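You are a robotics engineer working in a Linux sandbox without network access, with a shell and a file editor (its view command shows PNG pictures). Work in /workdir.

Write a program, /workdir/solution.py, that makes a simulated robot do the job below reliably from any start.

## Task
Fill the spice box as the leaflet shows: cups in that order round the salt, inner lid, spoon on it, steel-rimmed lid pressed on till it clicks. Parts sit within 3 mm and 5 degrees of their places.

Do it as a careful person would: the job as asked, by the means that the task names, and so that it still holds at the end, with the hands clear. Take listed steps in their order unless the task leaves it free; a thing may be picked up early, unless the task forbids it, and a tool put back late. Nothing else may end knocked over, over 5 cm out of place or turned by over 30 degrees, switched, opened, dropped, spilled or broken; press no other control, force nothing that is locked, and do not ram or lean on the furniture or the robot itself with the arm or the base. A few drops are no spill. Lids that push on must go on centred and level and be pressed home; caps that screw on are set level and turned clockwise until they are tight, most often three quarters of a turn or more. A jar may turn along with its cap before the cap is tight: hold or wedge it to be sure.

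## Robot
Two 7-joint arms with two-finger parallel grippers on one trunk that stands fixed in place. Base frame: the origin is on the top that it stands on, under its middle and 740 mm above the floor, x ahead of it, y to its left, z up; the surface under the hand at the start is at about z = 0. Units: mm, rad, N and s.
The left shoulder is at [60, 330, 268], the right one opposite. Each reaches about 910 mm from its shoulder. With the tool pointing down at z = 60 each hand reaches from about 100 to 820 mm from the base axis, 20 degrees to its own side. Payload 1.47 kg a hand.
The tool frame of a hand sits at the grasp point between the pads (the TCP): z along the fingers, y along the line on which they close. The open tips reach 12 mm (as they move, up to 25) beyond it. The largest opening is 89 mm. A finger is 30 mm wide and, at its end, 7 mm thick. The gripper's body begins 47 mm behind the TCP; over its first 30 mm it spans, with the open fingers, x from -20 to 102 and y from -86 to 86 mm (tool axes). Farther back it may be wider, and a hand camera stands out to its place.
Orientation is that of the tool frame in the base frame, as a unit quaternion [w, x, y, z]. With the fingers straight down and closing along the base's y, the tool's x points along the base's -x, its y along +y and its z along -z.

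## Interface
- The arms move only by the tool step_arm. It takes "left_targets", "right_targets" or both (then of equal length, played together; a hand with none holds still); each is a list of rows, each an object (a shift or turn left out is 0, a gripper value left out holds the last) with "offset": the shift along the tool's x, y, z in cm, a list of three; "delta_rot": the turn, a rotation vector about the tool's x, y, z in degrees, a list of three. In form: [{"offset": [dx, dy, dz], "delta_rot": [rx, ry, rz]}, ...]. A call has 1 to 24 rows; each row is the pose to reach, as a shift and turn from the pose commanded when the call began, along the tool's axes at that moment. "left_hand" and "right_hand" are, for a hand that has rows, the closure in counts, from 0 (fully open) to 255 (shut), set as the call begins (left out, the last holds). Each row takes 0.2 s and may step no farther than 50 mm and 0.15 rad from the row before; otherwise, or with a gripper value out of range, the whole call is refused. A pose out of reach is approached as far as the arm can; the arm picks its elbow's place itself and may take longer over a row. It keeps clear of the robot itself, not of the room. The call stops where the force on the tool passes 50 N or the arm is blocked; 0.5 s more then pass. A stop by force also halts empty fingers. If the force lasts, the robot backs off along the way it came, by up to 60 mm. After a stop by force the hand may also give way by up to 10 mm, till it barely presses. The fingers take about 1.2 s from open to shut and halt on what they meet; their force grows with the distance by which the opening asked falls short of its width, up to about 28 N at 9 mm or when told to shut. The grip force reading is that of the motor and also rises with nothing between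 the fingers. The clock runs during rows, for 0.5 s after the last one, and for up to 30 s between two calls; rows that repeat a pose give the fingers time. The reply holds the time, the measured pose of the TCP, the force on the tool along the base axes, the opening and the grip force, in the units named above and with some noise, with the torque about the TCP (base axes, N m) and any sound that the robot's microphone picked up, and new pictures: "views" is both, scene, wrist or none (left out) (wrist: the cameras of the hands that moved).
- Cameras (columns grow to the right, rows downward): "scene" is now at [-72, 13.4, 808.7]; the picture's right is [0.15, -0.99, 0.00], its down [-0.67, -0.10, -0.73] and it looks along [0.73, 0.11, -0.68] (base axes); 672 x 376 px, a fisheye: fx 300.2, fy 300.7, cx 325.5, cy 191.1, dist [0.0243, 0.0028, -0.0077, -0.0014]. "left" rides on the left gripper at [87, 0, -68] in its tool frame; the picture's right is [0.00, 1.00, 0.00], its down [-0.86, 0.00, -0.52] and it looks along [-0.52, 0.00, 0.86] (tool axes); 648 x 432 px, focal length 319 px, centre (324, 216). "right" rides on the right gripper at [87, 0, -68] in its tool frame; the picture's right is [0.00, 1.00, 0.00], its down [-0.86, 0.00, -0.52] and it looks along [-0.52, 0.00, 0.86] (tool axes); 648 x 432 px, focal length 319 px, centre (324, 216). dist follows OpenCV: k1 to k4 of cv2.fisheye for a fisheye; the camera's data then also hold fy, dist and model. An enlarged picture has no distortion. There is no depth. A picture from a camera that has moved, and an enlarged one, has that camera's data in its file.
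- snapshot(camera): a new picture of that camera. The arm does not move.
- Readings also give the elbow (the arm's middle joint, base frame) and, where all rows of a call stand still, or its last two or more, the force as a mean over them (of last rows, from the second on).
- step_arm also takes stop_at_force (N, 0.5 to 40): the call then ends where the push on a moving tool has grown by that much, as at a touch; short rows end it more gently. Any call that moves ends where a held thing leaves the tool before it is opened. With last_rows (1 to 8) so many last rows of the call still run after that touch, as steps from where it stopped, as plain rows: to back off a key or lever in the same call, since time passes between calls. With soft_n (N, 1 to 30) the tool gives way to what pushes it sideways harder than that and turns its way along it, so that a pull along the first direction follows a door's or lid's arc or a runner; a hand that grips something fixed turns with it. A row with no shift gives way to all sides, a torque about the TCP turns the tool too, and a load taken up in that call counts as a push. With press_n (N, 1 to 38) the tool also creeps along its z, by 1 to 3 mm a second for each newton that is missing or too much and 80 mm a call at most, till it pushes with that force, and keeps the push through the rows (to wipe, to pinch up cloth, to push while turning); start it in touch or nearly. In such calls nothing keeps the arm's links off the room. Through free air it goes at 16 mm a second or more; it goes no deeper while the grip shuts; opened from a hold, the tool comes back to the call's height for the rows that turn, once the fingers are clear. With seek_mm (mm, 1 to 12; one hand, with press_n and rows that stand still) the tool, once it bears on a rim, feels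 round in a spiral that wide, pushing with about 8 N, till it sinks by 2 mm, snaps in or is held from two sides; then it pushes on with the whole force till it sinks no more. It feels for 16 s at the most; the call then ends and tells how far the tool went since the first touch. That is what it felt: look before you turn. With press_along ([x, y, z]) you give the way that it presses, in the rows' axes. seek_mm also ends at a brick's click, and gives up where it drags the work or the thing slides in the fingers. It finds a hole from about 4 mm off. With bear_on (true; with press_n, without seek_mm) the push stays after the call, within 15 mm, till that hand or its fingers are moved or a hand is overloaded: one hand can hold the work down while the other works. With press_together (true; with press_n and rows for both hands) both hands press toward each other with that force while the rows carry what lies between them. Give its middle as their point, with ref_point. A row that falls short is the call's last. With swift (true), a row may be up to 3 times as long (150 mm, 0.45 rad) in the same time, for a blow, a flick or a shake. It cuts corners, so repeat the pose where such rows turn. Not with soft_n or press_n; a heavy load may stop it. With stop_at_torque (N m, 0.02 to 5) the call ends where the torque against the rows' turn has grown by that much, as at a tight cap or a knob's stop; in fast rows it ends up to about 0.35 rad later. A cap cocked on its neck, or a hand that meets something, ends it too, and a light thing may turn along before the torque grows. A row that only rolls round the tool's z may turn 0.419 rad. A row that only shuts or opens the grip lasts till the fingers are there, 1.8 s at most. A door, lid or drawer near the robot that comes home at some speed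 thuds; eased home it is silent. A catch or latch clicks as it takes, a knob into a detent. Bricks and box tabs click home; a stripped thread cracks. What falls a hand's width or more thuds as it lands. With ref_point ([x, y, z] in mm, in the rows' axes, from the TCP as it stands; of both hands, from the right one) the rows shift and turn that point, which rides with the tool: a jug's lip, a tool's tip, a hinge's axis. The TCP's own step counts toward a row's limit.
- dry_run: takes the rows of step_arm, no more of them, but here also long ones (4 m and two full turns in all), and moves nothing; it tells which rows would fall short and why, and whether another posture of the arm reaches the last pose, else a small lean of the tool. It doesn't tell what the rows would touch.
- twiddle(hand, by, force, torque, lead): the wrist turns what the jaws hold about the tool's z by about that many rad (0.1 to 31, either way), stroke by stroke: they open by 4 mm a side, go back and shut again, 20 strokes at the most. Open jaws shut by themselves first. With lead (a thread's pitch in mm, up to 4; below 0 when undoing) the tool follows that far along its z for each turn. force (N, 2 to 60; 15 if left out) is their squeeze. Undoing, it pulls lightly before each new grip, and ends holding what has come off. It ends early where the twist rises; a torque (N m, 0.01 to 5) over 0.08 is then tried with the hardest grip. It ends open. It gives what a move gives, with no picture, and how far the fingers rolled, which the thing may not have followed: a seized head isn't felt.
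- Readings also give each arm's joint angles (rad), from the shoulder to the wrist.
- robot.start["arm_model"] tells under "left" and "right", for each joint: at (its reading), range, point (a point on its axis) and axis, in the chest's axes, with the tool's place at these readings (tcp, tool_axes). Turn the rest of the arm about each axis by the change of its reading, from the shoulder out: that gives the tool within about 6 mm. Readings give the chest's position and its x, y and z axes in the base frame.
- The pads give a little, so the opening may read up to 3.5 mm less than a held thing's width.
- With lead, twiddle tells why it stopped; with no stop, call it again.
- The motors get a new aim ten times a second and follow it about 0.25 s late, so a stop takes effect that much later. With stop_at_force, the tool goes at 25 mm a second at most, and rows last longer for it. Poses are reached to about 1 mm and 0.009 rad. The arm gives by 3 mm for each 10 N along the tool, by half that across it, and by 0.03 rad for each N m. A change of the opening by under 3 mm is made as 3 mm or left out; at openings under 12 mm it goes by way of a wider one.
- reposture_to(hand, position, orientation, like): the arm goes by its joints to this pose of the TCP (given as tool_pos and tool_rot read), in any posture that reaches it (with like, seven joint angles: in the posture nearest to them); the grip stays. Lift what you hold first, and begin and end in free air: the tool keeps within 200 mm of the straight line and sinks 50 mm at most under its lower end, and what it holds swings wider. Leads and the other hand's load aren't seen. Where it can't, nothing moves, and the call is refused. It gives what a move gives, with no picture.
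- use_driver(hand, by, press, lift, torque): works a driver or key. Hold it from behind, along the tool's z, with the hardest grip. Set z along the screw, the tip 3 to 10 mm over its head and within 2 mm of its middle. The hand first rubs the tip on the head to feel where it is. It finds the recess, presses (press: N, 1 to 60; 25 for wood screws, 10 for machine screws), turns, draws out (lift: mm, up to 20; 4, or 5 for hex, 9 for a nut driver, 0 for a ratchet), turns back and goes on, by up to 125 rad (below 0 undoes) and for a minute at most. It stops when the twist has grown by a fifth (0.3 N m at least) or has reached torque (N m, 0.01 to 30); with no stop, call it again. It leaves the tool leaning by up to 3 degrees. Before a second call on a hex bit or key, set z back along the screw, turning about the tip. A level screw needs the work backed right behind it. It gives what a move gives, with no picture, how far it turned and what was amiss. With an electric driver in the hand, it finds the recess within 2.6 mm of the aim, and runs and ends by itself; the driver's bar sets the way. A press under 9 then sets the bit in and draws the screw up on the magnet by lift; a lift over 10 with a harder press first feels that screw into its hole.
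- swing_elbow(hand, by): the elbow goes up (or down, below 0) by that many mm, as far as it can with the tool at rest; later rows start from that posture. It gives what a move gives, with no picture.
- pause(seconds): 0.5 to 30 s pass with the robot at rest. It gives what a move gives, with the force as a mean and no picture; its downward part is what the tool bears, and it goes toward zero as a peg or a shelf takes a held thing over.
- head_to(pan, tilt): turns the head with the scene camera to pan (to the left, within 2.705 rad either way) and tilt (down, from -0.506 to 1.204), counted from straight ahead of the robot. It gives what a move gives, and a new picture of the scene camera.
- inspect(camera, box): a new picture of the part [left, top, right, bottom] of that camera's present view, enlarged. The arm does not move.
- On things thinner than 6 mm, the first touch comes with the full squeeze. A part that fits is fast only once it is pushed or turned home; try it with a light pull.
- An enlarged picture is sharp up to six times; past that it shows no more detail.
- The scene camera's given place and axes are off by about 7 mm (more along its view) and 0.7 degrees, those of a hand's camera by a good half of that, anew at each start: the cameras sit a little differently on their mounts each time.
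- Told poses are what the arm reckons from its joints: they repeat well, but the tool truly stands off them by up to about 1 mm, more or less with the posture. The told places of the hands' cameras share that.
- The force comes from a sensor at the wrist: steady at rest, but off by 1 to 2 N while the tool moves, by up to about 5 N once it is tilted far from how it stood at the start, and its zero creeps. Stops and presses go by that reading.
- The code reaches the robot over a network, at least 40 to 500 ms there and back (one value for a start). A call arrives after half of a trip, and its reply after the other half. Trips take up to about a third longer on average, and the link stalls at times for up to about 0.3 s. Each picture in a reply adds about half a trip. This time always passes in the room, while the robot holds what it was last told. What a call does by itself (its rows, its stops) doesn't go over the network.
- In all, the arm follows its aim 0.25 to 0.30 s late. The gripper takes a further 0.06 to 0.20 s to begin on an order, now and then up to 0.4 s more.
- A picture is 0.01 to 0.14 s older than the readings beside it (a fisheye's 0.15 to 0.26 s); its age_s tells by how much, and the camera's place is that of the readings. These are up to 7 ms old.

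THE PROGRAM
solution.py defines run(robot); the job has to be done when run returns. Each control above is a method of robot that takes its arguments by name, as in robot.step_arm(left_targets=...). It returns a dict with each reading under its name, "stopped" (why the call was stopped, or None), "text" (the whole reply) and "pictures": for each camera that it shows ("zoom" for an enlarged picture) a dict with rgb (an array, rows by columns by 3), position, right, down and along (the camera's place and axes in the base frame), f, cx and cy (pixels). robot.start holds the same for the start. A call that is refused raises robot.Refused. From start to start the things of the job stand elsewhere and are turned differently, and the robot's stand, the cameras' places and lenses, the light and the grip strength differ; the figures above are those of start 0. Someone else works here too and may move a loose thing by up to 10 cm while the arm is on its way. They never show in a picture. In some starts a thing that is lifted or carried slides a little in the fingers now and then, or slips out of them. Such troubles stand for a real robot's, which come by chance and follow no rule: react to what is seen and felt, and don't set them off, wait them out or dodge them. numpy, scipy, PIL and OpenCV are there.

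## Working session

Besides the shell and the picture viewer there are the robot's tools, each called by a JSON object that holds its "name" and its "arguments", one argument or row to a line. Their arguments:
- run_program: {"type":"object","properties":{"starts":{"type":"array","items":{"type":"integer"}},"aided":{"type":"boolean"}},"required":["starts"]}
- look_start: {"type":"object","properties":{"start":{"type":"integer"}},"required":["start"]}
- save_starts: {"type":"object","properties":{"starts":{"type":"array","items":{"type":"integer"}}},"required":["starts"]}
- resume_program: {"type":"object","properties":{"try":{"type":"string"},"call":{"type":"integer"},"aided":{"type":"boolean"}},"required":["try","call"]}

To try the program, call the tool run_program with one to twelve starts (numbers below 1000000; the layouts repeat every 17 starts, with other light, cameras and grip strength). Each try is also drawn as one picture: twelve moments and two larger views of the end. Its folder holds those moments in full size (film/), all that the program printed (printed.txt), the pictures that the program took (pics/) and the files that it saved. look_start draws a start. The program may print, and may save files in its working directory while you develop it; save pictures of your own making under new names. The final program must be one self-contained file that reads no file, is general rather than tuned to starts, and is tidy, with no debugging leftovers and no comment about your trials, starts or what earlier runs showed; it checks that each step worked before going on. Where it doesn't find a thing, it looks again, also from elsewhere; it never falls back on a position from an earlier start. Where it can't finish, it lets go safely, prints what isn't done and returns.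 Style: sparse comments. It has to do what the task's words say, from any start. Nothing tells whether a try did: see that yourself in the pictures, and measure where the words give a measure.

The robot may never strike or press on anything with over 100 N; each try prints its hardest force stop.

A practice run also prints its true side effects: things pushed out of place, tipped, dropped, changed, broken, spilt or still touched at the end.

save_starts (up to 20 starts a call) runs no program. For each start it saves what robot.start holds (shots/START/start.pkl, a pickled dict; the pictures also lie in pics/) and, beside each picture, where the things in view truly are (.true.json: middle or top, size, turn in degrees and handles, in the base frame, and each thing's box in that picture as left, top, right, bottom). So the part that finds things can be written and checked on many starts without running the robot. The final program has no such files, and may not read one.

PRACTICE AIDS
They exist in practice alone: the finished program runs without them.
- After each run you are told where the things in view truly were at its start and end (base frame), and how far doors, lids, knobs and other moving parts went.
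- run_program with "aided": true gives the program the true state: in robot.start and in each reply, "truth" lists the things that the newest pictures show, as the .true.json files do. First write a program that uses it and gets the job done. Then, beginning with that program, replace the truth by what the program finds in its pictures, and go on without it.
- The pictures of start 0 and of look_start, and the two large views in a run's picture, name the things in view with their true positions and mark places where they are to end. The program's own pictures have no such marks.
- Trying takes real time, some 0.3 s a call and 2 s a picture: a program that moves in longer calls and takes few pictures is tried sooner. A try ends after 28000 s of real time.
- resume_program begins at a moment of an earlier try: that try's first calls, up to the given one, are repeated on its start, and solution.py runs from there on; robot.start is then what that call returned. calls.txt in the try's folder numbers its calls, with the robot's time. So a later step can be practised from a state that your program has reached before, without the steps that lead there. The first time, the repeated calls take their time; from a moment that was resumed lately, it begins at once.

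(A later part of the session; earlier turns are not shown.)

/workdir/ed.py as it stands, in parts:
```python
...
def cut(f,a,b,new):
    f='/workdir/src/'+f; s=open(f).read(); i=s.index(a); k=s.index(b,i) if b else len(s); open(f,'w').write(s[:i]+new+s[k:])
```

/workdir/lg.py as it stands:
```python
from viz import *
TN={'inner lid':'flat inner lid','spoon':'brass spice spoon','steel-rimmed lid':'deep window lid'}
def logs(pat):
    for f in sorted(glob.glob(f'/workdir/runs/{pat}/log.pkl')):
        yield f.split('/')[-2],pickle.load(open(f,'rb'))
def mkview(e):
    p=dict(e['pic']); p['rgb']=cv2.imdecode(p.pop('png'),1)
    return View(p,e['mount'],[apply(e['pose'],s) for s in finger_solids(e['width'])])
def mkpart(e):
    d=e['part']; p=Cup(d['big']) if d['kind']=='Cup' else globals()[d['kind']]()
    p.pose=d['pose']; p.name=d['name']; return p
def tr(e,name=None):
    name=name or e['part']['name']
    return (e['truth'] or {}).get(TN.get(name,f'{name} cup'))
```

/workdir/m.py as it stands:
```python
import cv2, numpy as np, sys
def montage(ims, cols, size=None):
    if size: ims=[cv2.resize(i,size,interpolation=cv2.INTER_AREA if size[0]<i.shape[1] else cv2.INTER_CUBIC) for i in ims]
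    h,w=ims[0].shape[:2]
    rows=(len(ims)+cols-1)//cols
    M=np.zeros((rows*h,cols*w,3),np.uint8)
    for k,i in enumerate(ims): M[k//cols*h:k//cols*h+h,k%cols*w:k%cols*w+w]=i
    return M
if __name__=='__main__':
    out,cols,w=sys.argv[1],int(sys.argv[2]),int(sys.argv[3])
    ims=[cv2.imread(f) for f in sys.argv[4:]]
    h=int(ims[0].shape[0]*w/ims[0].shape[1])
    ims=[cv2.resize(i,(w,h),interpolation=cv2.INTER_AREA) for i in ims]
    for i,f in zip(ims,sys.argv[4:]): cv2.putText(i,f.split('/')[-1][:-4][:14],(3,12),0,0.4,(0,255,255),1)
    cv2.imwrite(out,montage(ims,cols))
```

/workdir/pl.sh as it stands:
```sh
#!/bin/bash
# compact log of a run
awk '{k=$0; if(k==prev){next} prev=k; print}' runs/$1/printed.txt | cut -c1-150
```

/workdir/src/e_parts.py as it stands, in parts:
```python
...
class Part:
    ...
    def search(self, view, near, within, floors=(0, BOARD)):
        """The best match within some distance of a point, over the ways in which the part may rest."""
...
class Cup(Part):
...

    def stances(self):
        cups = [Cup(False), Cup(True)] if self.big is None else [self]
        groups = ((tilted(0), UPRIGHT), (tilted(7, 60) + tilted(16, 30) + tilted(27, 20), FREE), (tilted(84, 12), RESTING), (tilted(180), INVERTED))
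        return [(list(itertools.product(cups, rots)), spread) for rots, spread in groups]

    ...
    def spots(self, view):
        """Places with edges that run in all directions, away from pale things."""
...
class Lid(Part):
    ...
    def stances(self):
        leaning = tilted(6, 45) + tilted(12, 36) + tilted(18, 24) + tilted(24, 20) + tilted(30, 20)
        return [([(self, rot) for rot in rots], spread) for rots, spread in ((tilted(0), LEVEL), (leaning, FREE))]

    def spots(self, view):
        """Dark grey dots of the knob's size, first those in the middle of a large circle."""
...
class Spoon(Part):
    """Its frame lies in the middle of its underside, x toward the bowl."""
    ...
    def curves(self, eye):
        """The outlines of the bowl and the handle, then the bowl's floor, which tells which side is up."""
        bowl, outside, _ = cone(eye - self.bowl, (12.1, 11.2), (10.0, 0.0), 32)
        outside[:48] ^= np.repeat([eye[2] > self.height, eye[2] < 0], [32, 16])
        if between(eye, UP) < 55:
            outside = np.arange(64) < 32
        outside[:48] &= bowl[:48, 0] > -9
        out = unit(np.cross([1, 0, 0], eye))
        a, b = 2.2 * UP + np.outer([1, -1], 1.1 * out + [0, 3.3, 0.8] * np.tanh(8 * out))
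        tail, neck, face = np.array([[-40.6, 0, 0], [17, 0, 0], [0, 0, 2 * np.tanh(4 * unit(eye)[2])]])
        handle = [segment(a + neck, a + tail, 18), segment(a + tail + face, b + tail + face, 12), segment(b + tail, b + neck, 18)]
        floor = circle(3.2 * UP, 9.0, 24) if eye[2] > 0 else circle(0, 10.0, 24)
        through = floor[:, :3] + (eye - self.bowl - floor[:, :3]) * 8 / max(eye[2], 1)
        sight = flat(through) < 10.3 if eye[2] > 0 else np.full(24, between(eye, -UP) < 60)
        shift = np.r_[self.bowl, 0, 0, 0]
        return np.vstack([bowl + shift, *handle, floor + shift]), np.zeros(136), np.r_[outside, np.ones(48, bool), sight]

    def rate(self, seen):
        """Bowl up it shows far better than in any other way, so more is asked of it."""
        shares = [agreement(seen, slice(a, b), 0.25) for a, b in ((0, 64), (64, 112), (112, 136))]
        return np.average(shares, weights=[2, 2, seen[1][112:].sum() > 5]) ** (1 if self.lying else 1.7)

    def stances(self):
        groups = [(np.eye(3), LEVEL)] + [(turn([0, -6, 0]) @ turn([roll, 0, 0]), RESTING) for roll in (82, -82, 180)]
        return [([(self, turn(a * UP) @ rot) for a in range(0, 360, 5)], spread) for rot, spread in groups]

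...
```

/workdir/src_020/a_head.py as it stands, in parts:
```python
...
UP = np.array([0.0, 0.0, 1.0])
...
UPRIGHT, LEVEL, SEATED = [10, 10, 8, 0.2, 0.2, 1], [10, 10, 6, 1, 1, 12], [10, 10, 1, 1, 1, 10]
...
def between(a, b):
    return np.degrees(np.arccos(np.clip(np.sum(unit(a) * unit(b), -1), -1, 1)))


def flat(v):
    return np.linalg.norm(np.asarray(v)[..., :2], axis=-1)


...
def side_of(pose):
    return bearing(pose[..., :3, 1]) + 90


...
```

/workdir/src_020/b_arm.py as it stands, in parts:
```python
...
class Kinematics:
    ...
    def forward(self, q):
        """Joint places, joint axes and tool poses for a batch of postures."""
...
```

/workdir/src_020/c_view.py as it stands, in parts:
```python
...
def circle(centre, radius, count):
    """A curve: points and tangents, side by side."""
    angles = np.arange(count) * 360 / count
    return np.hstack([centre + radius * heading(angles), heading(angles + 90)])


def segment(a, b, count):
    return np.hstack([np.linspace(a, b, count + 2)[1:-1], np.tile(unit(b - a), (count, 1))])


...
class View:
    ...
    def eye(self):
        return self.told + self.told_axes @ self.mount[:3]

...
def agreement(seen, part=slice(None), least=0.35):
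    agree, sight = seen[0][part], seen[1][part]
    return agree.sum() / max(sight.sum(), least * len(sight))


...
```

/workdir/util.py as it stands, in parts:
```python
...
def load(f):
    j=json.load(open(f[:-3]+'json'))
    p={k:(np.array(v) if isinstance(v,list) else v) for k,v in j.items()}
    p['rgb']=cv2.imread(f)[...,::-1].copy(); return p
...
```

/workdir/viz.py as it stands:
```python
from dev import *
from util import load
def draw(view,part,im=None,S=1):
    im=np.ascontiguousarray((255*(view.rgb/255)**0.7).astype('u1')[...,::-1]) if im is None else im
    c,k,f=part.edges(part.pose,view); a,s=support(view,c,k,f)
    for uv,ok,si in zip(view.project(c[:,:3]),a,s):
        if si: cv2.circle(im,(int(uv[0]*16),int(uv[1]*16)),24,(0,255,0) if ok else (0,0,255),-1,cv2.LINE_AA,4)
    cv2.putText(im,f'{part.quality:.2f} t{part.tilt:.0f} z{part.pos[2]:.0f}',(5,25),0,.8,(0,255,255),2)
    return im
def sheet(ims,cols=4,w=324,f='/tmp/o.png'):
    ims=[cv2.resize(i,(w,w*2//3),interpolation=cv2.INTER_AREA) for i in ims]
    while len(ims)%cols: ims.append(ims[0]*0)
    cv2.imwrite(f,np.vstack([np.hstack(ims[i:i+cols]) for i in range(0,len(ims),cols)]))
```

View /tmp/o.png

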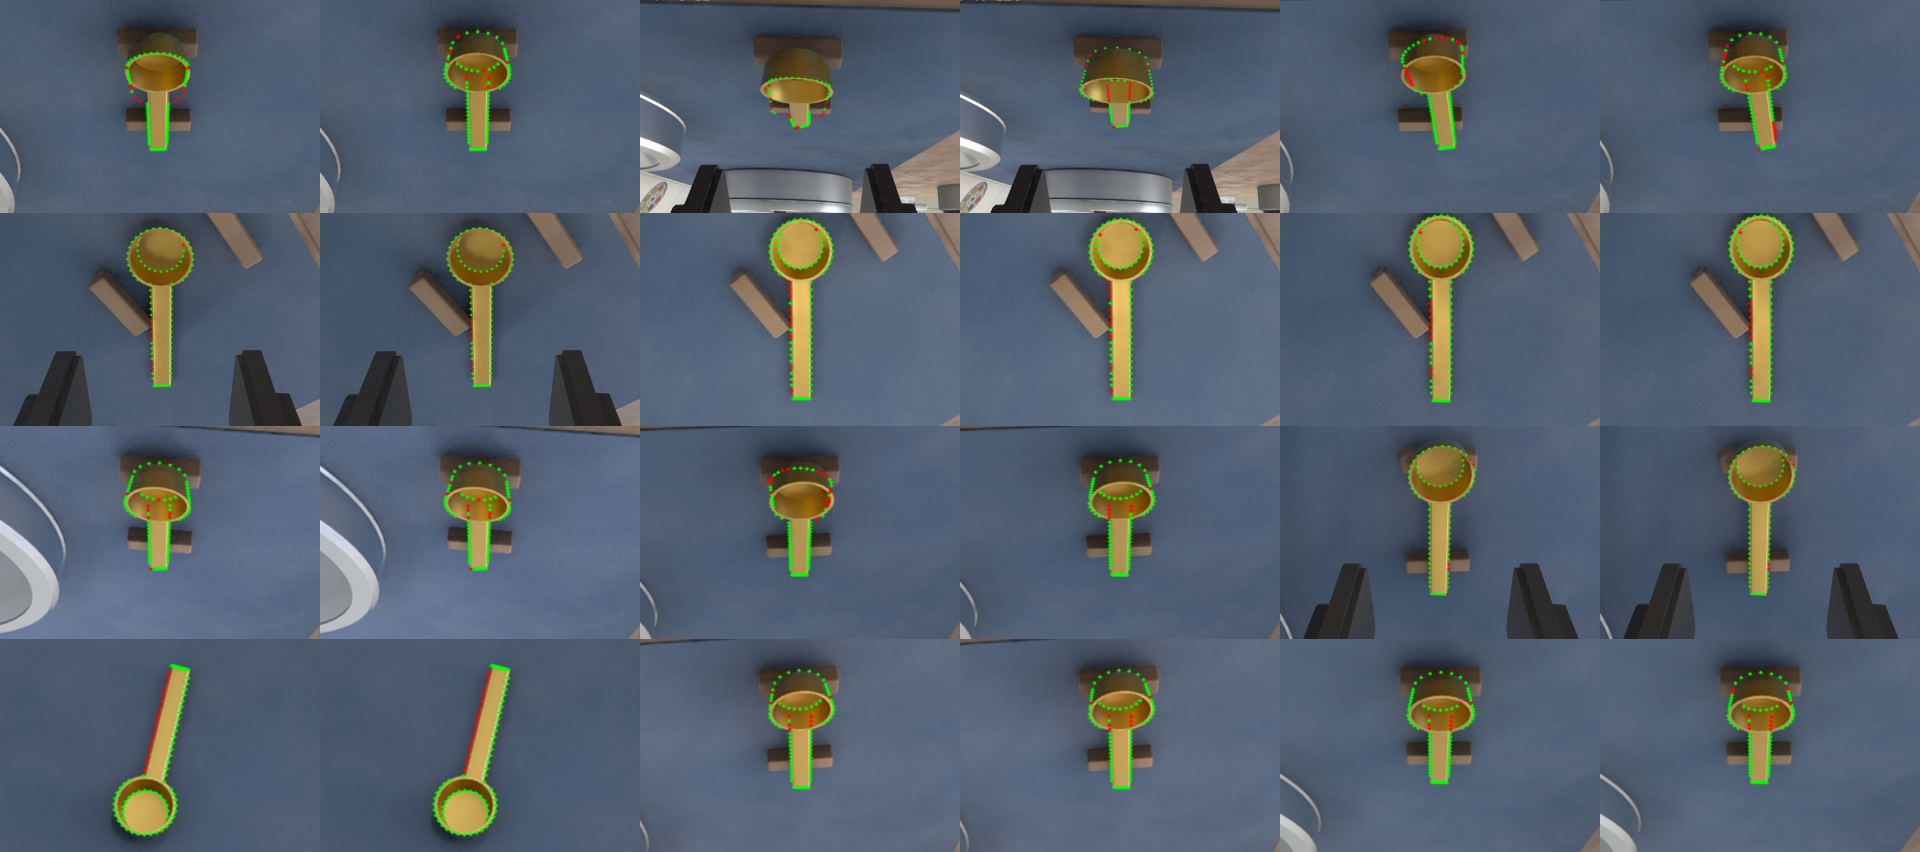

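```bash
cd /workdir && python3 - <<'EOF'
from ed import *
cut('e_parts.py','''        handle = [segment(a + neck''','''    def stances(self):
        groups = [(np.eye(3), LEVEL)]''','''        handle = [segment(a + neck, a + tail, 18), segment(a + tail + face, b + tail + face, 12), segment(b + tail, b + neck, 18)]
        floor = circle(3.2 * UP, 9.0, 24) if eye[2] > 0 else circle(0, 10.0, 24)
        shift = np.r_[self.bowl, 0, 0, 0]
        curves = np.vstack([bowl + shift, *handle, floor + shift])
        through = flat(curves[:, :3] + (eye - curves[:, :3]) * 8 / max(eye[2], 1) - self.bowl)
        sight = through[112:] < 10.3 if eye[2] > 0 else np.full(24, between(eye, -UP) < 60)
        return curves, np.zeros(136), np.r_[outside, through[64:112] > 12.5, sight]

    def rate(self, seen):
        """Bowl up it shows far better than in any other way, so a poor match counts for less then."""
        shares = [agreement(seen, slice(a, b), 0.25) for a, b in ((0, 64), (64, 112), (112, 136))]
        share = np.average(shares, weights=[2, 2, seen[1][112:].sum() > 5])
        return share if self.lying else min(share, 2 * share - 0.8)

''')
EOF
cat > t46.py <<'EOF'
from lg import *
from multiprocessing import Pool
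def one(f):
    L=pickle.load(open(f,'rb')); out=[]
    mounts={e['hand']:e['mount'] for e in L}
    for e in L:
        if e['stack'][0]=='look' and 'overviews' in e['stack'] and 'survey' in e['stack']:
            v=mkview(e); v.mount=mounts[e['hand']]; t=tr(e,'spoon')
            for spot in Spoon().spots(v):
                t0=time.time(); p=Spoon().search(v,spot,20)
                out.append((round(p.quality,2),round(p.tilt),t and round(float(np.linalg.norm(p.pos+6*UP-t['centre'])),1),round(time.time()-t0,1)))
    return f.split('/')[1],sorted(out,reverse=True)
if __name__=='__main__':
    cv2.setNumThreads(1)
    with Pool(2) as P:
        for r,o in P.map(one,sorted(glob.glob('runs/017*/log.pkl')+glob.glob('runs/020*/log.pkl'))): print(r,o)
EOF
OMP_NUM_THREADS=1 python3 t46.py;  OMP_NUM_THREADS=1 python3 t44.py | grep -c BAD;  OMP_NUM_THREADS=1 python3 t33.py
```

```text
017_start102 [(np.float64(0.86), 167, 6.1, 5.7), (np.float64(0.76), 176, 15.2, 5.3)]
017_start103 [(np.float64(0.75), 166, 12.5, 5.5), (np.float64(0.75), 86, 717.8, 5.6)]
017_start104 [(np.float64(0.77), 169, 6.0, 5.5), (np.float64(0.66), 174, 4.1, 5.4)]
017_start111 [(np.float64(0.93), 8, 33.0, 5.6), (np.float64(0.87), 14, 13.7, 5.5)]
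017_start112 [(np.float64(0.91), 1, 3.6, 1.4), (np.float64(0.89), 167, 8.3, 5.6)]
017_start113 [(np.float64(0.85), 1, 1.9, 1.4)]
017_start114 [(np.float64(0.86), 175, 12.9, 5.5), (np.float64(0.83), 0, 7.6, 1.3)]
017_start115 [(np.float64(0.85), 176, 8.1, 5.4), (np.float64(0.83), 171, 4.8, 5.3)]
017_start116 [(np.float64(0.84), 170, 6.9, 5.6)]
017_start117 [(np.float64(0.88), 174, 4.4, 6.4), (np.float64(0.84), 169, 9.0, 5.6)]
017_start118 [(np.float64(0.85), 173, 13.1, 5.2), (np.float64(0.82), 167, 5.4, 4.8)]
020_start130 [(np.float64(0.87), 169, 2.7, 5.7), (np.float64(0.83), 94, 825.3, 5.7)]
020_start131 [(np.float64(0.9), 1, 6.0, 1.4), (np.float64(0.85), 169, 9.5, 4.7)]
020_start132 [(np.float64(0.9), 4, 3.9, 5.2), (np.float64(0.83), 169, 10.2, 5.3)]
020_start133 [(np.float64(0.89), 170, 2.4, 5.6)]
020_start134 [(np.float64(0.9), 172, 3.7, 5.4), (np.float64(0.86), 173, 7.4, 5.6)]
020_start135 [(np.float64(0.84), 171, 10.7, 5.7), (np.float64(0.82), 170, 4.5, 5.5), (np.float64(0.76), 83, 710.4, 5.5)]
020_start136 [(np.float64(0.8), 175, 4.2, 5.5), (np.float64(0.66), 73, 3.7, 5.4)]
020_start137 [(np.float64(0.83), 1, 0.7, 1.4)]
020_start138 [(np.float64(0.83), 168, 2.6, 5.5), (np.float64(0.81), 174, 10.2, 5.5)]
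020_start139 [(np.float64(0.87), 1, 4.3, 1.5), (np.float64(0.82), 167, 5.1, 5.6)]
5
recognise 8 mean [-0.01  0.13 -0.98 -0.    0.33  1.    1.37] sd [0.6  0.92 0.67 0.24 0.13 0.   0.07] minq 0.99
take 55 mean [-0.07 -0.36 -0.26 -0.    3.35  0.99  1.43] sd [ 0.7   2.7   0.62  0.31 22.71  0.03  0.62] minq 0.77
confirm_box 22 mean [-0.12 -0.18 -1.19 -0.37  0.41  0.99  1.35] sd [0.69 0.61 0.4  0.34 0.15 0.01 0.08] minq 0.96
sighting 80 mean [-0.09 -0.39 -0.5   0.02  2.47  0.98  1.44] sd [ 0.64  1.77  1.02  0.35 18.77  0.03  0.66] minq 0.86
sighting_side 26 mean [-0.13  0.74 -0.04 -0.39  0.08  0.84  4.38] sd [2.62 4.96 4.17 0.78 4.01 0.11 1.34] minq 0.64
take_side 7 mean [ 0.46 -0.56  0.57 -0.    2.83  0.83  5.31] sd [0.94 2.04 4.86 0.7  4.35 0.09 1.62] minq 0.64
```

```bash
cd /workdir && grep -n "force" runs/020_start138/printed.txt | head; ./pl.sh 020_start138 | grep -n -B12 -A12 STOP | head -70; python3 - <<'EOF'
from lg import *
for r,L in logs('020_start13[178]'):
    e=L[-1]; 
    T={}
    for e in L:
        for n in ('spoon','steel-rimmed lid'):
            if tr(e,n): T[n]=tr(e,n)
    print(r,{n:(t['centre'],t['yaw'],t['tilt']) for n,t in T.items()},e['box'])
print([ (k,v['centre'],v['size']) for k,v in L[-1]['truth'].items()])
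EOF
```

```text
141:   STOP stopped (right hand): the force on the tool passed its limit at 50 N (the readings are from after the stop); the commanded pose is now the measured one
128-DONE turmeric 388.7 [0. 0. 0.]
129- plan coriander seed True left 4.2 side 181 lean 16 [ 1.4 -0.   0.1  2.3 -0.4  0.9 -1.4]
130-   see coriander seed [ 184.6 -101.6   22.3] 29.3 0.97
131-      colour [ 0.18  0.39  4.74 -2.71] 0 [ 0. 12.]
132-   near [ 184.8 -101.6   22.3] 30.2 0.91
133-   grip 41.6 [ 0.2 -0.2 -0. ]
134-   in hand [-0.6 -0.3 -0.4] 0.3 0.76
135-   box 0.84 [339.85 -49.58  11.95  -0.41]
136-   down 0.5 16.8 False [ 0.  -0.3] [-0.8, 0.0, -0.2]
137-   confirm [ 1.   0.2 -0.8] 0.2 0.96
138-DONE coriander seed 420.4 [0. 0. 0.]
139- plan cardamom True right 2.4 side 254 lean 23 [ 0.3  0.8 -0.   1.   0.1  1.7  2.1]
140:   STOP stopped (right hand): the arm was blocked (hand on something outside); the commanded pose is now the measured one
141:   STOP stopped (right hand): the force on the tool passed its limit at 50 N (the readings are from after the stop); the commanded pose is now the mea
142:   STOP stopped (right hand): the arm was blocked (hand on something outside); the commanded pose is now the measured one
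143- plan cardamom True right 2.4 side 238 lean 23 [0.3 0.8 0.  1.  0.1 1.7 2.4]
144:   STOP stopped (right hand): the arm was blocked (hand on something outside); the commanded pose is now the measured one
145:   STOP stopped (right hand): the arm was blocked; the commanded pose is now the measured one
146:   STOP stopped (right hand): the arm was blocked (hand on something outside); the commanded pose is now the measured one
147-   see cardamom [ 558.1 -146.4   22.3] 21.4 0.9
148-      colour [-0.18  0.61  4.46 -3.02] 1 [ 1. 75.]
149-   near [ 557.8 -146.3   22.5] 22.2 0.92
150-   grip 43.6 [-0.3 -0.2 -0.7]
151-   in hand [-0.8  0.1 -0.4] 0.3 0.76
152-   box 0.83 [339.52 -49.43  12.16  -0.18]
153-   down 0.1 13.4 False [0.2 0.4] [-0.5, 0.4, -0.3]
154-   confirm [ 0.4 -0.1 -0.9] 0.1 0.9
155-DONE cardamom 480.3 [0. 0. 0.]
156- plan red lentil True left 3.7 side -15 lean 12 [ 0.3 -0.5  0.   2.7 -0.   1.2 -0. ]
157-   see red lentil [271.2 277.2  28.2] 1.6 0.95
158-      colour [ 0.64  0.52  4.68 -3.14] 1 [ 1. 93.]
020_start131 {'spoon': ([354.0, -363.0, 21.0], -101.0, 85), 'steel-rimmed lid': ([462.0, -393.0, 36.0], 11.0, 0)} [339.39 -49.36  12.25  -0.19]
020_start137 {'spoon': ([355.0, -434.0, 18.0], -97.0, 0), 'steel-rimmed lid': ([482.0, -380.0, 36.0], 90.0, 0)} [ 340.36 -149.76   12.33   -0.12]
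020_start138 {'spoon': ([335.0, -395.0, 18.0], -63.0, 0), 'steel-rimmed lid': ([425.0, -295.0, 36.0], -90.0, 0)} [339.27 -49.18  12.09  -0.3 ]
[('round spice box', [340.0, -50.0, 37.0], [212.0, 212.0, 50.0]), ('turmeric cup', [407.0, -50.0, 33.0], [44.0, 42.0, 34.0]), ('mustard seed cup', [388.0, -2.0, 33.0], [44.0, 42.0, 34.0]), ('chilli powder cup', [340.0, 18.0, 33.0], [44.0, 42.0, 34.0]), ('urad dal cup', [293.0, -2.0, 33.0], [44.0, 42.0, 34.0]), ('cumin seed cup', [272.0, -50.0, 33.0], [44.0, 42.0, 34.0]), ('red lentil cup', [292.0, -97.0, 33.0], [44.0, 42.0, 34.0]), ('cardamom cup', [341.0, -117.0, 33.0], [44.0, 42.0, 34.0]), ('coriander seed cup', [388.0, -97.0, 33.0], [44.0, 42.0, 34.0]), ('salt cup', [340.0, -50.0, 33.0], [56.0, 54.0, 34.0]), ('flat inner lid', [340.0, -51.0, 60.0], [197.0, 197.0, 21.0]), ('brass spice spoon', [335.0, -395.0, 18.0], [82.0, 24.0, 11.0]), ('deep window lid', [425.0, -295.0, 36.0], [214.0, 214.0, 48.0])]
```

```bash
cd /workdir && awk '$2>385 && $2<470' runs/020_start138/calls.txt; ls runs/020_start138/film; grep -l "blocked\|passed its limit" runs/*/printed.txt; python3 - <<'EOF'
from lg import *
for r,L in logs('020_start138'):
    for e in L:
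        if 380<e['t']<470 and e['stack'][0]=='look': print(e['t'],e['hand'],e['pose'][:3,3],round(float(side_of(e['pose']))),round(between(e['pose'][:3,2],-UP)),e['stack'][:3])
EOF
head -3 runs/020_start138/printed.txt; ./pl.sh 020_start138 | sed -n '112,129p'
```

```text
244 385.6 s step_arm
245 386.9 s step_arm
246 387.7 s step_arm
247 388.7 s step_arm
248 388.8 s snapshot
249 389.0 s inspect
250 395.5 s reposture_to
251 398.9 s reposture_to
252 398.9 s dry_run
253 399.0 s snapshot
254 399.1 s inspect
255 400.4 s step_arm
256 400.5 s snapshot
257 400.6 s inspect
258 402.4 s step_arm
259 404.4 s step_arm
260 406.4 s step_arm
261 407.6 s step_arm
262 412.7 s step_arm
263 412.8 s snapshot
264 414.2 s step_arm
265 415.1 s step_arm
266 417.3 s step_arm
267 418.6 s step_arm
268 419.4 s step_arm
269 420.4 s step_arm
270 420.5 s snapshot
271 420.7 s inspect
272 426.9 s reposture_to
273 430.8 s reposture_to
274 432.5 s step_arm
275 433.8 s reposture_to
276 437.1 s reposture_to
277 441.3 s reposture_to
278 444.4 s reposture_to
279 448.6 s reposture_to
280 451.0 s reposture_to
281 452.3 s step_arm
282 453.6 s reposture_to
283 457.1 s reposture_to
284 460.7 s reposture_to
285 460.8 s dry_run
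286 460.9 s snapshot
287 461.1 s inspect
288 462.4 s step_arm
289 462.5 s snapshot
290 462.7 s inspect
291 464.4 s step_arm
292 466.5 s step_arm
293 468.5 s step_arm
294 469.5 s step_arm
00_0s.png
01_32s.png
02_60s.png
03_87s.png
04_148s.png
05_186s.png
06_223s.png
07_277s.png
08_351s.png
09_441s.png
10_546s.png
11_667s.png
runs/017_start104/printed.txt
runs/017_start116/printed.txt
runs/019_start121/printed.txt
runs/019_start127/printed.txt
runs/020_start138/printed.txt
381.0 right [407.5 -48.5 125.9] 0 0 ['look', 'line_up', 'put_in']
388.7 right [405.5 -50.8 174.9] 0 0 ['look', 'confirm', 'shift']
398.9 left [ 138.1 -102.   160.1] 181 16 ['look', 'locate', 'shift']
400.4 left [ 159.  -100.8   91.8] 181 17 ['look', 'take', 'shift']
412.7 left [385.1 -96.8 125.3] -45 12 ['look', 'line_up', 'put_in']
420.4 left [371.3 -81.9 175.1] -45 12 ['look', 'confirm', 'shift']
460.7 right [ 611.5 -145.8  162.5] 238 23 ['look', 'locate', 'shift']
462.4 right [ 583.9 -146.8   89.6] 238 22 ['look', 'take', 'shift']
   spot [498.   4.  25.] [488.  12.  32.] 0 False 0.84
   spot [272. 276.  25.] [272. 274.  27.] 0 False 0.89
   spot [182. 176.  25.] [173. 169.  15.] 0 False 0.9
   see turmeric [ 175.4 -293.    18.3] 0.1 0.89
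      colour [ 0.32  1.13  4.78 -4.22] 0 [  0. 218.]
   near [ 174.2 -293.3   17. ] 0.5 0.95
   grip 43.6 [ 0.1 -0.7 -0.4]
   aside [-0.1  0.1  0.3]
   see turmeric [ 248.  -220.    28.2] 1.3 0.96
      colour [ 0.31  1.11  4.8  -4.24] 0 [  0. 207.]
 plan turmeric True right 2.4 side -15 lean 1 [ 0.5 -0.9  0.   2.9 -0.   1.1  0.8]
   see turmeric [ 248.  -219.8   28.1] 0.7 0.92
      colour [ 0.31  1.13  4.74 -4.16] 0 [  0. 216.]
   near [ 248.  -219.9   28. ] 0.7 0.88
   grip 43.6 [-0.8 -0.3 -0.3]
   in hand [-0.2 -0.6 -0.2] 0.3 0.87
   box 0.88 [339.3  -49.43  11.99  -0.31]
   down -0.8 13.6 False [0.1 0.3] [-0.3, 0.3, -0.5]
   confirm [-0.3  0.  -1.1] 0.3 0.9
DONE turmeric 388.7 [0. 0. 0.]
 plan coriander seed True left 4.2 side 181 lean 16 [ 1.4 -0.   0.1  2.3 -0.4  0.9 -1.4]
```

```bash
cd /workdir && for r in 017_start104 017_start116 019_start121 019_start127; do echo == $r; ./pl.sh $r | grep -n -B3 -A3 "blocked\|passed its limit" | cut -c1-170; done; grep leaflet runs/020_start138/printed.txt; python3 m.py /tmp/o.png 2 800 runs/020_start138/film/09_441s.png runs/020_start138/film/08_351s.png
```

```text
== 017_start104
107-   confirm [ 0.6  0.4 -1. ] 0.4 0.92
108-DONE coriander seed 283.1 [0. 0. 0.]
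109- plan cardamom True right 5.4 side 240 lean 23 [0.3 0.9 0.  0.9 0.1 1.7 2.3]
110:   STOP stopped (right hand): the arm was blocked (hand on something outside); the commanded pose is now the measured one
111:   STOP stopped (right hand): the arm was blocked; the commanded pose is now the measured one
112:   STOP stopped (right hand): the arm was blocked (hand on something outside); the commanded pose is now the measured one
113- plan cardamom True right 5.4 side 256 lean 23 [ 0.3  0.9 -0.   0.9  0.1  1.7  2.1]
114:   STOP stopped (right hand): the arm was blocked (hand on something outside); the commanded pose is now the measured one
115- plan cardamom True right 7.3 side 16 lean 12 [ 0.3  0.5 -0.   1.5  0.1  1.3 -0.1]
116-   swing not clear [36. 39. 43. 47. 41. 34. 27. 21. 16. 10.  8. 14. 18. 13. 11. 17. 20. 21. 24. 25. 29. 33. 37. 36. 29.]
117-   swing not clear [62. 56. 50. 43. 35. 27. 27. 27. 29. 26. 19. 16. 18. 21. 20. 22. 22. 24. 26. 29. 32. 35. 38. 35. 29.]
== 017_start116
119-   near [215.4  25.2  32.4] 83.3 0.91
120-   grip 43.6 [0.5 0.5 0.3]
121-   aside [0.3 1.1 0.6]
122:   STOP stopped in row 5 (right hand): the arm was blocked (hand on something outside); the commanded pose is now the measured one
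123-   see chilli powder [250.8 160.5  29.9] 0.1 0.98
124-      colour [ 0.93  0.13  4.   -4.07] [  1. 110.]
125- plan chilli powder True right 4.6 side 120 lean 0 [ 1.2  0.3 -0.   1.9  0.   1.  -0.9]
== 019_start121
126-   confirm [ 0.9 -0.4 -1. ] 0.3 0.93
127-DONE coriander seed 329.3 [0. 0. 0.]
128- plan cardamom True right 2.4 side 255 lean 24 [0.3 0.9 0.  0.9 0.1 1.7 2.1]
129:   STOP stopped (right hand): the arm was blocked (hand on something outside); the commanded pose is now the measured one
130- plan cardamom True right 2.4 side 239 lean 24 [0.3 0.9 0.  0.9 0.1 1.7 2.3]
131:   STOP stopped (right hand): the arm was blocked (hand on something outside); the commanded pose is now the measured one
132- plan cardamom True right 4.3 side 223 lean 18 [ 0.2  0.5 -0.   1.5  0.2  1.4  2.5]
133-   see cardamom [ 558.1 -145.5   22.9] 22.4 0.98
134-      colour [-0.16  0.63  4.31 -3.03] 1 [ 1. 76.]
== 019_start127
107-   near [ 471.5 -157.4   32. ] 82.7 0.77
108-   grip 42.8 [-0.1 -0.5  0.1]
109-   aside [ 0.8 -0.3  0.8]
110:   STOP stopped in row 3 (left hand): the arm was blocked (arm near the other arm); the commanded pose is now the measured one
111-   see turmeric [ 289.2 -238.2   30.1] 0.1 0.87
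112- plan turmeric True left 1.8 side -30 lean 0 [ 1.2  0.5  0.   1.5 -0.   1.1  0.7]
113-   see turmeric [ 291.9 -239.5   28.8] 0.1 0.91
leaflet 0.8 [546. 152.   5.] 0
```

View /tmp/o.png

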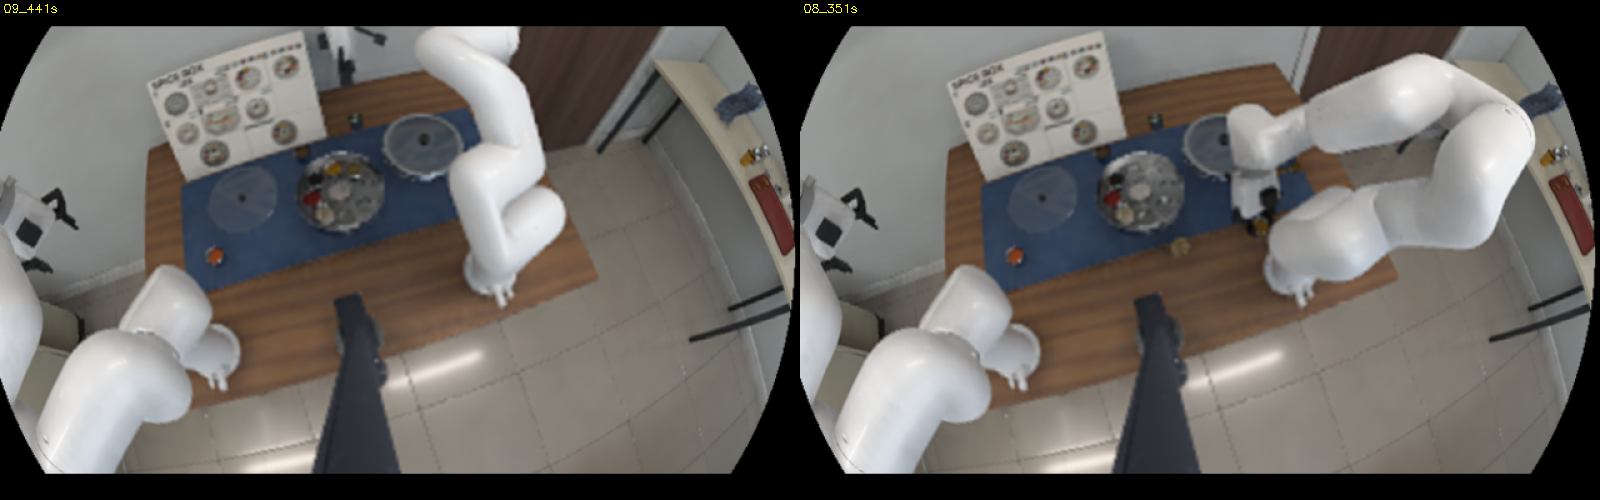

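```bash
cd /workdir && ls shots | head -30; cat util.py | head -40; python3 m.py /tmp/o.png 2 900 shots/2/pics/*scene.png shots/0/pics/*scene.png shots/7/pics/*scene.png shots/12/pics/*scene.png
```

```text
0
1
10
11
12
13
14
15
16
2
3
4
5
6
7
8
9
import cv2,json,numpy as np
def load(f):
    j=json.load(open(f[:-3]+'json'))
    p={k:(np.array(v) if isinstance(v,list) else v) for k,v in j.items()}
    p['rgb']=cv2.imread(f)[...,::-1].copy(); return p
def proj(pic,P):
    d=np.asarray(P,float)-pic['position']
    z=d@pic['along']
    return np.stack([pic['cx']+pic['f']*(d@pic['right'])/z, pic['cy']+pic['f']*(d@pic['down'])/z],-1)
def plane(pic,o,u,v,ur,vr,S,grid=10):
    a,b=np.meshgrid(np.arange(ur[0],ur[1],1/S),np.arange(vr[0],vr[1],1/S))
    q=proj(pic,np.array(o)+a[...,None]*np.array(u)+b[...,None]*np.array(v)).astype('f4')
    im=cv2.remap(pic['rgb'][...,::-1],q[...,0],q[...,1],cv2.INTER_CUBIC)
    im=(255*(im/255.)**0.6).astype('u1')
    if grid:
        for t in range(int(np.ceil(ur[0]/grid))*grid,int(ur[1])+1,grid):
            for s in range(int(np.ceil(vr[0]/grid))*grid,int(vr[1])+1,grid):
                cv2.circle(im,(int((t-ur[0])*S),int((s-vr[0])*S)),1,(0,255,255),-1)
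            cv2.putText(im,str(t),(int((t-ur[0])*S)-5,10),0,.35,(0,255,255))
        for s in range(int(np.ceil(vr[0]/grid))*grid,int(vr[1])+1,grid): cv2.putText(im,str(s),(0,int((s-vr[0])*S)+3),0,.35,(0,255,255))
    return im
```

View /tmp/o.png

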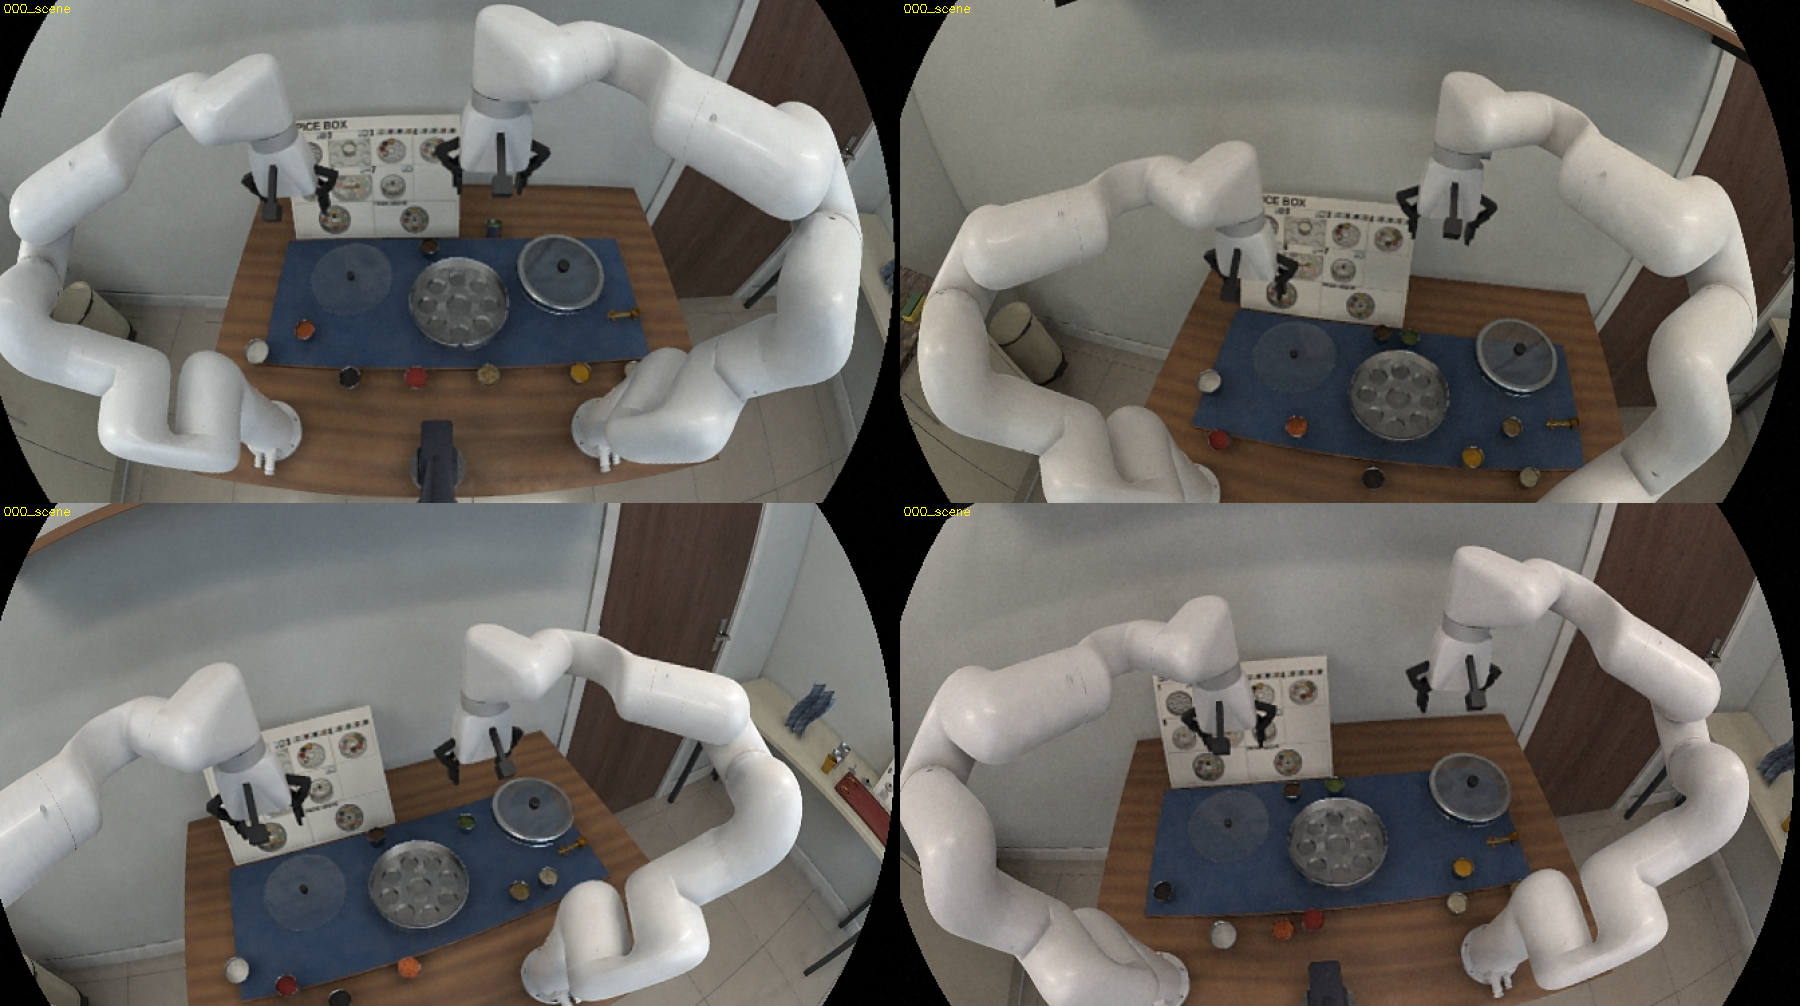

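```bash
cd /workdir && cat > t47.py <<'EOF'
import pickle,cv2,numpy as np
ims=[]
def proj(p,P):
    d=(P-np.array(p['position']))@np.array([p['right'],p['down'],p['along']]).T
    r=np.hypot(d[...,0],d[...,1]); th=np.arctan2(r,d[...,2]); k=p['dist']
    t=th*(1+k[0]*th**2+k[1]*th**4+k[2]*th**6+k[3]*th**8)/np.maximum(r,1e-9)
    return np.stack([p['cx']+p['f']*d[...,0]*t,p['cy']+p.get('fy',p['f'])*d[...,1]*t],-1).astype('f4')
for s in (0,2,5,6,7,12,14,16):
    p=pickle.load(open(f'shots/{s}/start.pkl','rb'))['pictures']['scene']
    row=[]
    for z,ys in ((0,np.arange(700,-800,-3.)),(-740,np.arange(1500,-1500,-6.))):
        xs=np.arange(1000,550,-3.); Y,X=np.meshgrid(ys,xs); uv=proj(p,np.stack([X,Y,0*X+z],-1))
        im=cv2.remap(p['rgb'][...,::-1].copy(),uv[...,0],uv[...,1],cv2.INTER_CUBIC); im=(255*(im/255.)**.6).astype('u1')
        for x in range(600,1000,100):
            for u in range(0,500,20): cv2.circle(im,(u,int((1000-x)/3)),1,(0,0,255),-1)
            cv2.putText(im,str(x),(0,int((1000-x)/3)),0,.4,(0,255,255))
        row.append(im)
    ims.append(np.hstack(row))
cv2.imwrite('/tmp/o.png',np.vstack([np.hstack(ims[i:i+2]) for i in range(0,8,2)]))
EOF
python3 t47.py; grep -h leaflet runs/017*/printed.txt runs/020*/printed.txt | sort | uniq -c
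```

```text
      1 leaflet 0.68 [530. 144.   5.] 0
      1 leaflet 0.69 [542. 164.   5.] 0
      1 leaflet 0.69 [546. 160.   5.] 0
      1 leaflet 0.7 [546. 244.   5.] 0
      1 leaflet 0.72 [554. 356.   5.] 0
      1 leaflet 0.73 [542.  48.   5.] 0
      1 leaflet 0.75 [542.  44.   5.] 0
      1 leaflet 0.75 [546. 100.   5.] 0
      1 leaflet 0.75 [546. 152.   5.] 0
      1 leaflet 0.75 [546. 252.   5.] 0
      1 leaflet 0.76 [550.  64.   5.] 0
      1 leaflet 0.78 [546.  52.   5.] 0
      1 leaflet 0.79 [542. 148.   5.] 0
      1 leaflet 0.79 [550.  68.   5.] 0
      1 leaflet 0.8 [546. 152.   5.] 0
      1 leaflet 0.81 [542. 152.   5.] 0
      1 leaflet 0.82 [542.  48.   5.] 0
      1 leaflet 0.82 [542. 148.   5.] 0
      1 leaflet 0.83 [542. 152.   5.] 0
      1 leaflet 0.84 [542. 148.   5.] 0
      1 leaflet 0.85 [546. 148.   5.] 0
```

View /tmp/o.png

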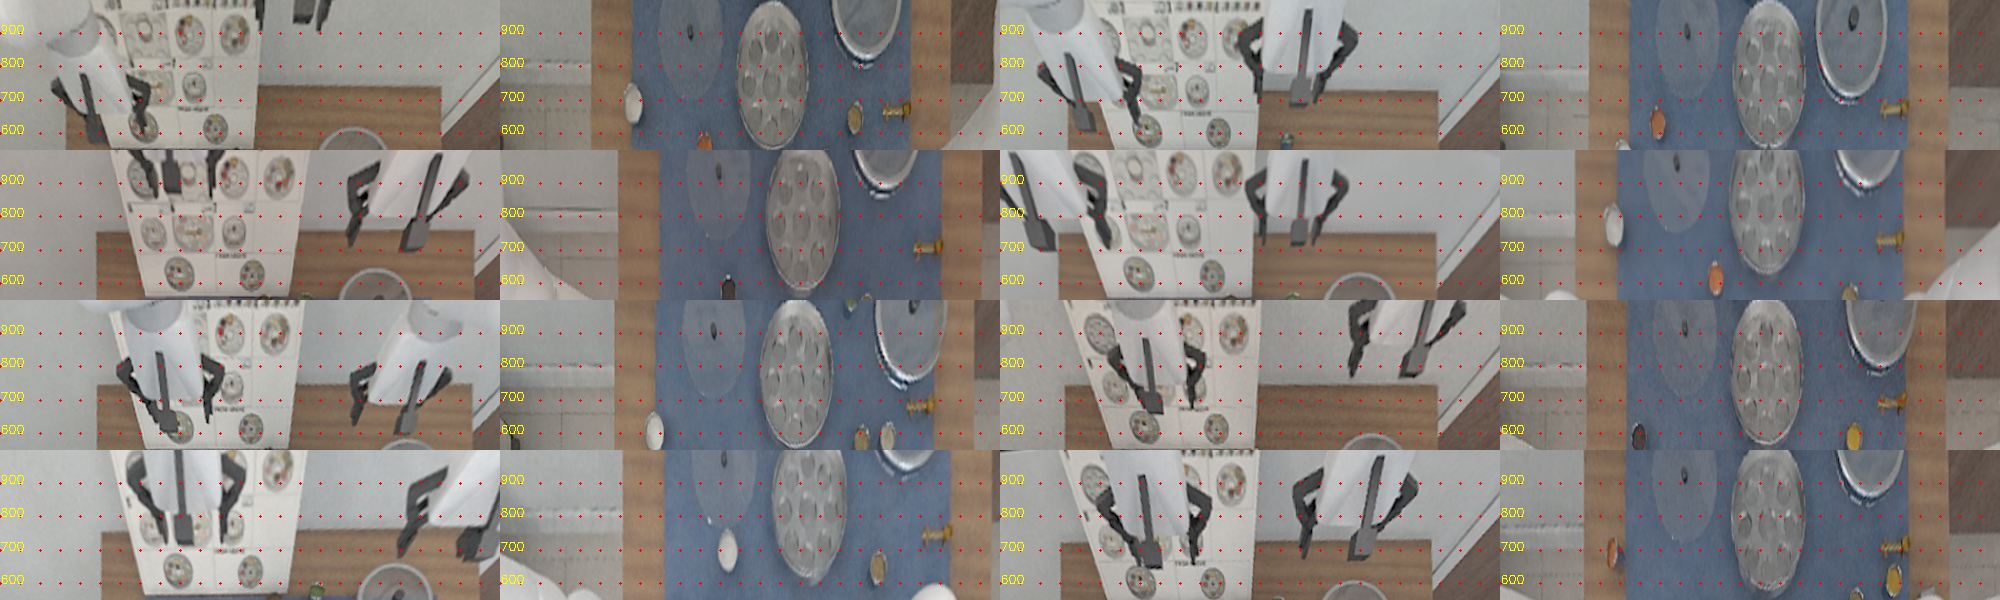

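```bash
cd /workdir && python3 - <<'EOF'
from lg import *
for r,L in list(logs('017_start116'))+list(logs('019_start127')):
    print(r,[l for l in open(f'runs/{r}/printed.txt') if l.startswith('leaflet')])
    for e in L:
        lean=between(e['pose'][:3,2],-UP)
        if e['stack'][0]=='look' and lean>33 and e['part']: print(e['t'],e['hand'],e['pose'][:3,3],'z',e['pose'][:3,2],'x',e['pose'][:3,0],e['stack'][:3],e['part']['name'])
st=pickle.load(open('shots/0/start.pkl','rb'))
k=Kinematics(st['arm_model']['right'],np.array(st['chest position']),st['chest axes'])
p,a,t,R=k.forward(np.array([st['right_joint angles']]))
print(p[0]); print((p[0]-t[0])@R[0]); print(a[0])
EOF
```

```text
017_start116 ['leaflet 0.79 [550.  68.   5.] 0\n']
252.9 right [394.5 110.2  97. ] z [-0.9   0.32 -0.3 ] x [-0.29  0.09  0.95] ['look', 'locate', 'shift'] chilli powder
019_start127 ['leaflet 0.75 [538. 152.   5.] 0\n']
273.9 right [ 143.6 -105.2  160.2] z [-0.15 -0.55 -0.82] x [ 0.21  0.8  -0.57] ['look', 'locate', 'shift'] turmeric
276.4 right [ 129.9 -167.7   71. ] z [-0.15 -0.53 -0.84] x [ 0.22  0.81 -0.55] ['look', 'take', 'shift'] turmeric
298.9 right [ 386.9 -306.6  174.6] z [ 0.38  0.66 -0.64] x [0.32 0.56 0.77] ['look', 'locate', 'shift'] turmeric
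309.6 left [543.4 -24.9 159.9] z [-0.34 -0.64 -0.69] x [-0.33 -0.61  0.72] ['look', 'locate', 'shift'] turmeric
312.3 left [ 502.1 -106.4   75.2] z [-0.38 -0.63 -0.68] x [-0.35 -0.59  0.73] ['look', 'take', 'shift'] turmeric
334.5 left [ 231.  -208.5  142.5] z [ 0.5  -0.3  -0.81] x [-0.7   0.4  -0.59] ['look', 'locate', 'shift'] turmeric
541.6 left [ 471.5 -179.    62.4] z [ 0.53  0.61 -0.59] x [0.38 0.44 0.81] ['look', 'locate', 'shift'] cumin seed
[[  60.13 -329.98  268.  ]
 [  60.13 -329.98  268.  ]
 [  80.72 -319.48  560.1 ]
 [ 125.91 -293.07  556.  ]
 [ 425.53 -118.06  610.08]
 [ 425.53 -118.06  610.08]
 [ 491.    -79.61  513.01]]
[[ 430.38 -251.26   95.29]
 [ 430.38 -251.26   95.29]
 [ 410.08 -240.37 -196.82]
 [ 364.92 -213.9  -192.73]
 [  65.57  -38.46 -246.86]
 [  65.57  -38.46 -246.86]
 [   0.05   -0.05 -149.8 ]]
[[ 0.    0.    1.  ]
 [-0.45  0.89  0.  ]
 [ 0.07  0.04  1.  ]
 [-0.5   0.86  0.  ]
 [ 0.86  0.5  -0.07]
 [-0.51  0.86  0.  ]
 [-0.    0.   -1.  ]]
```

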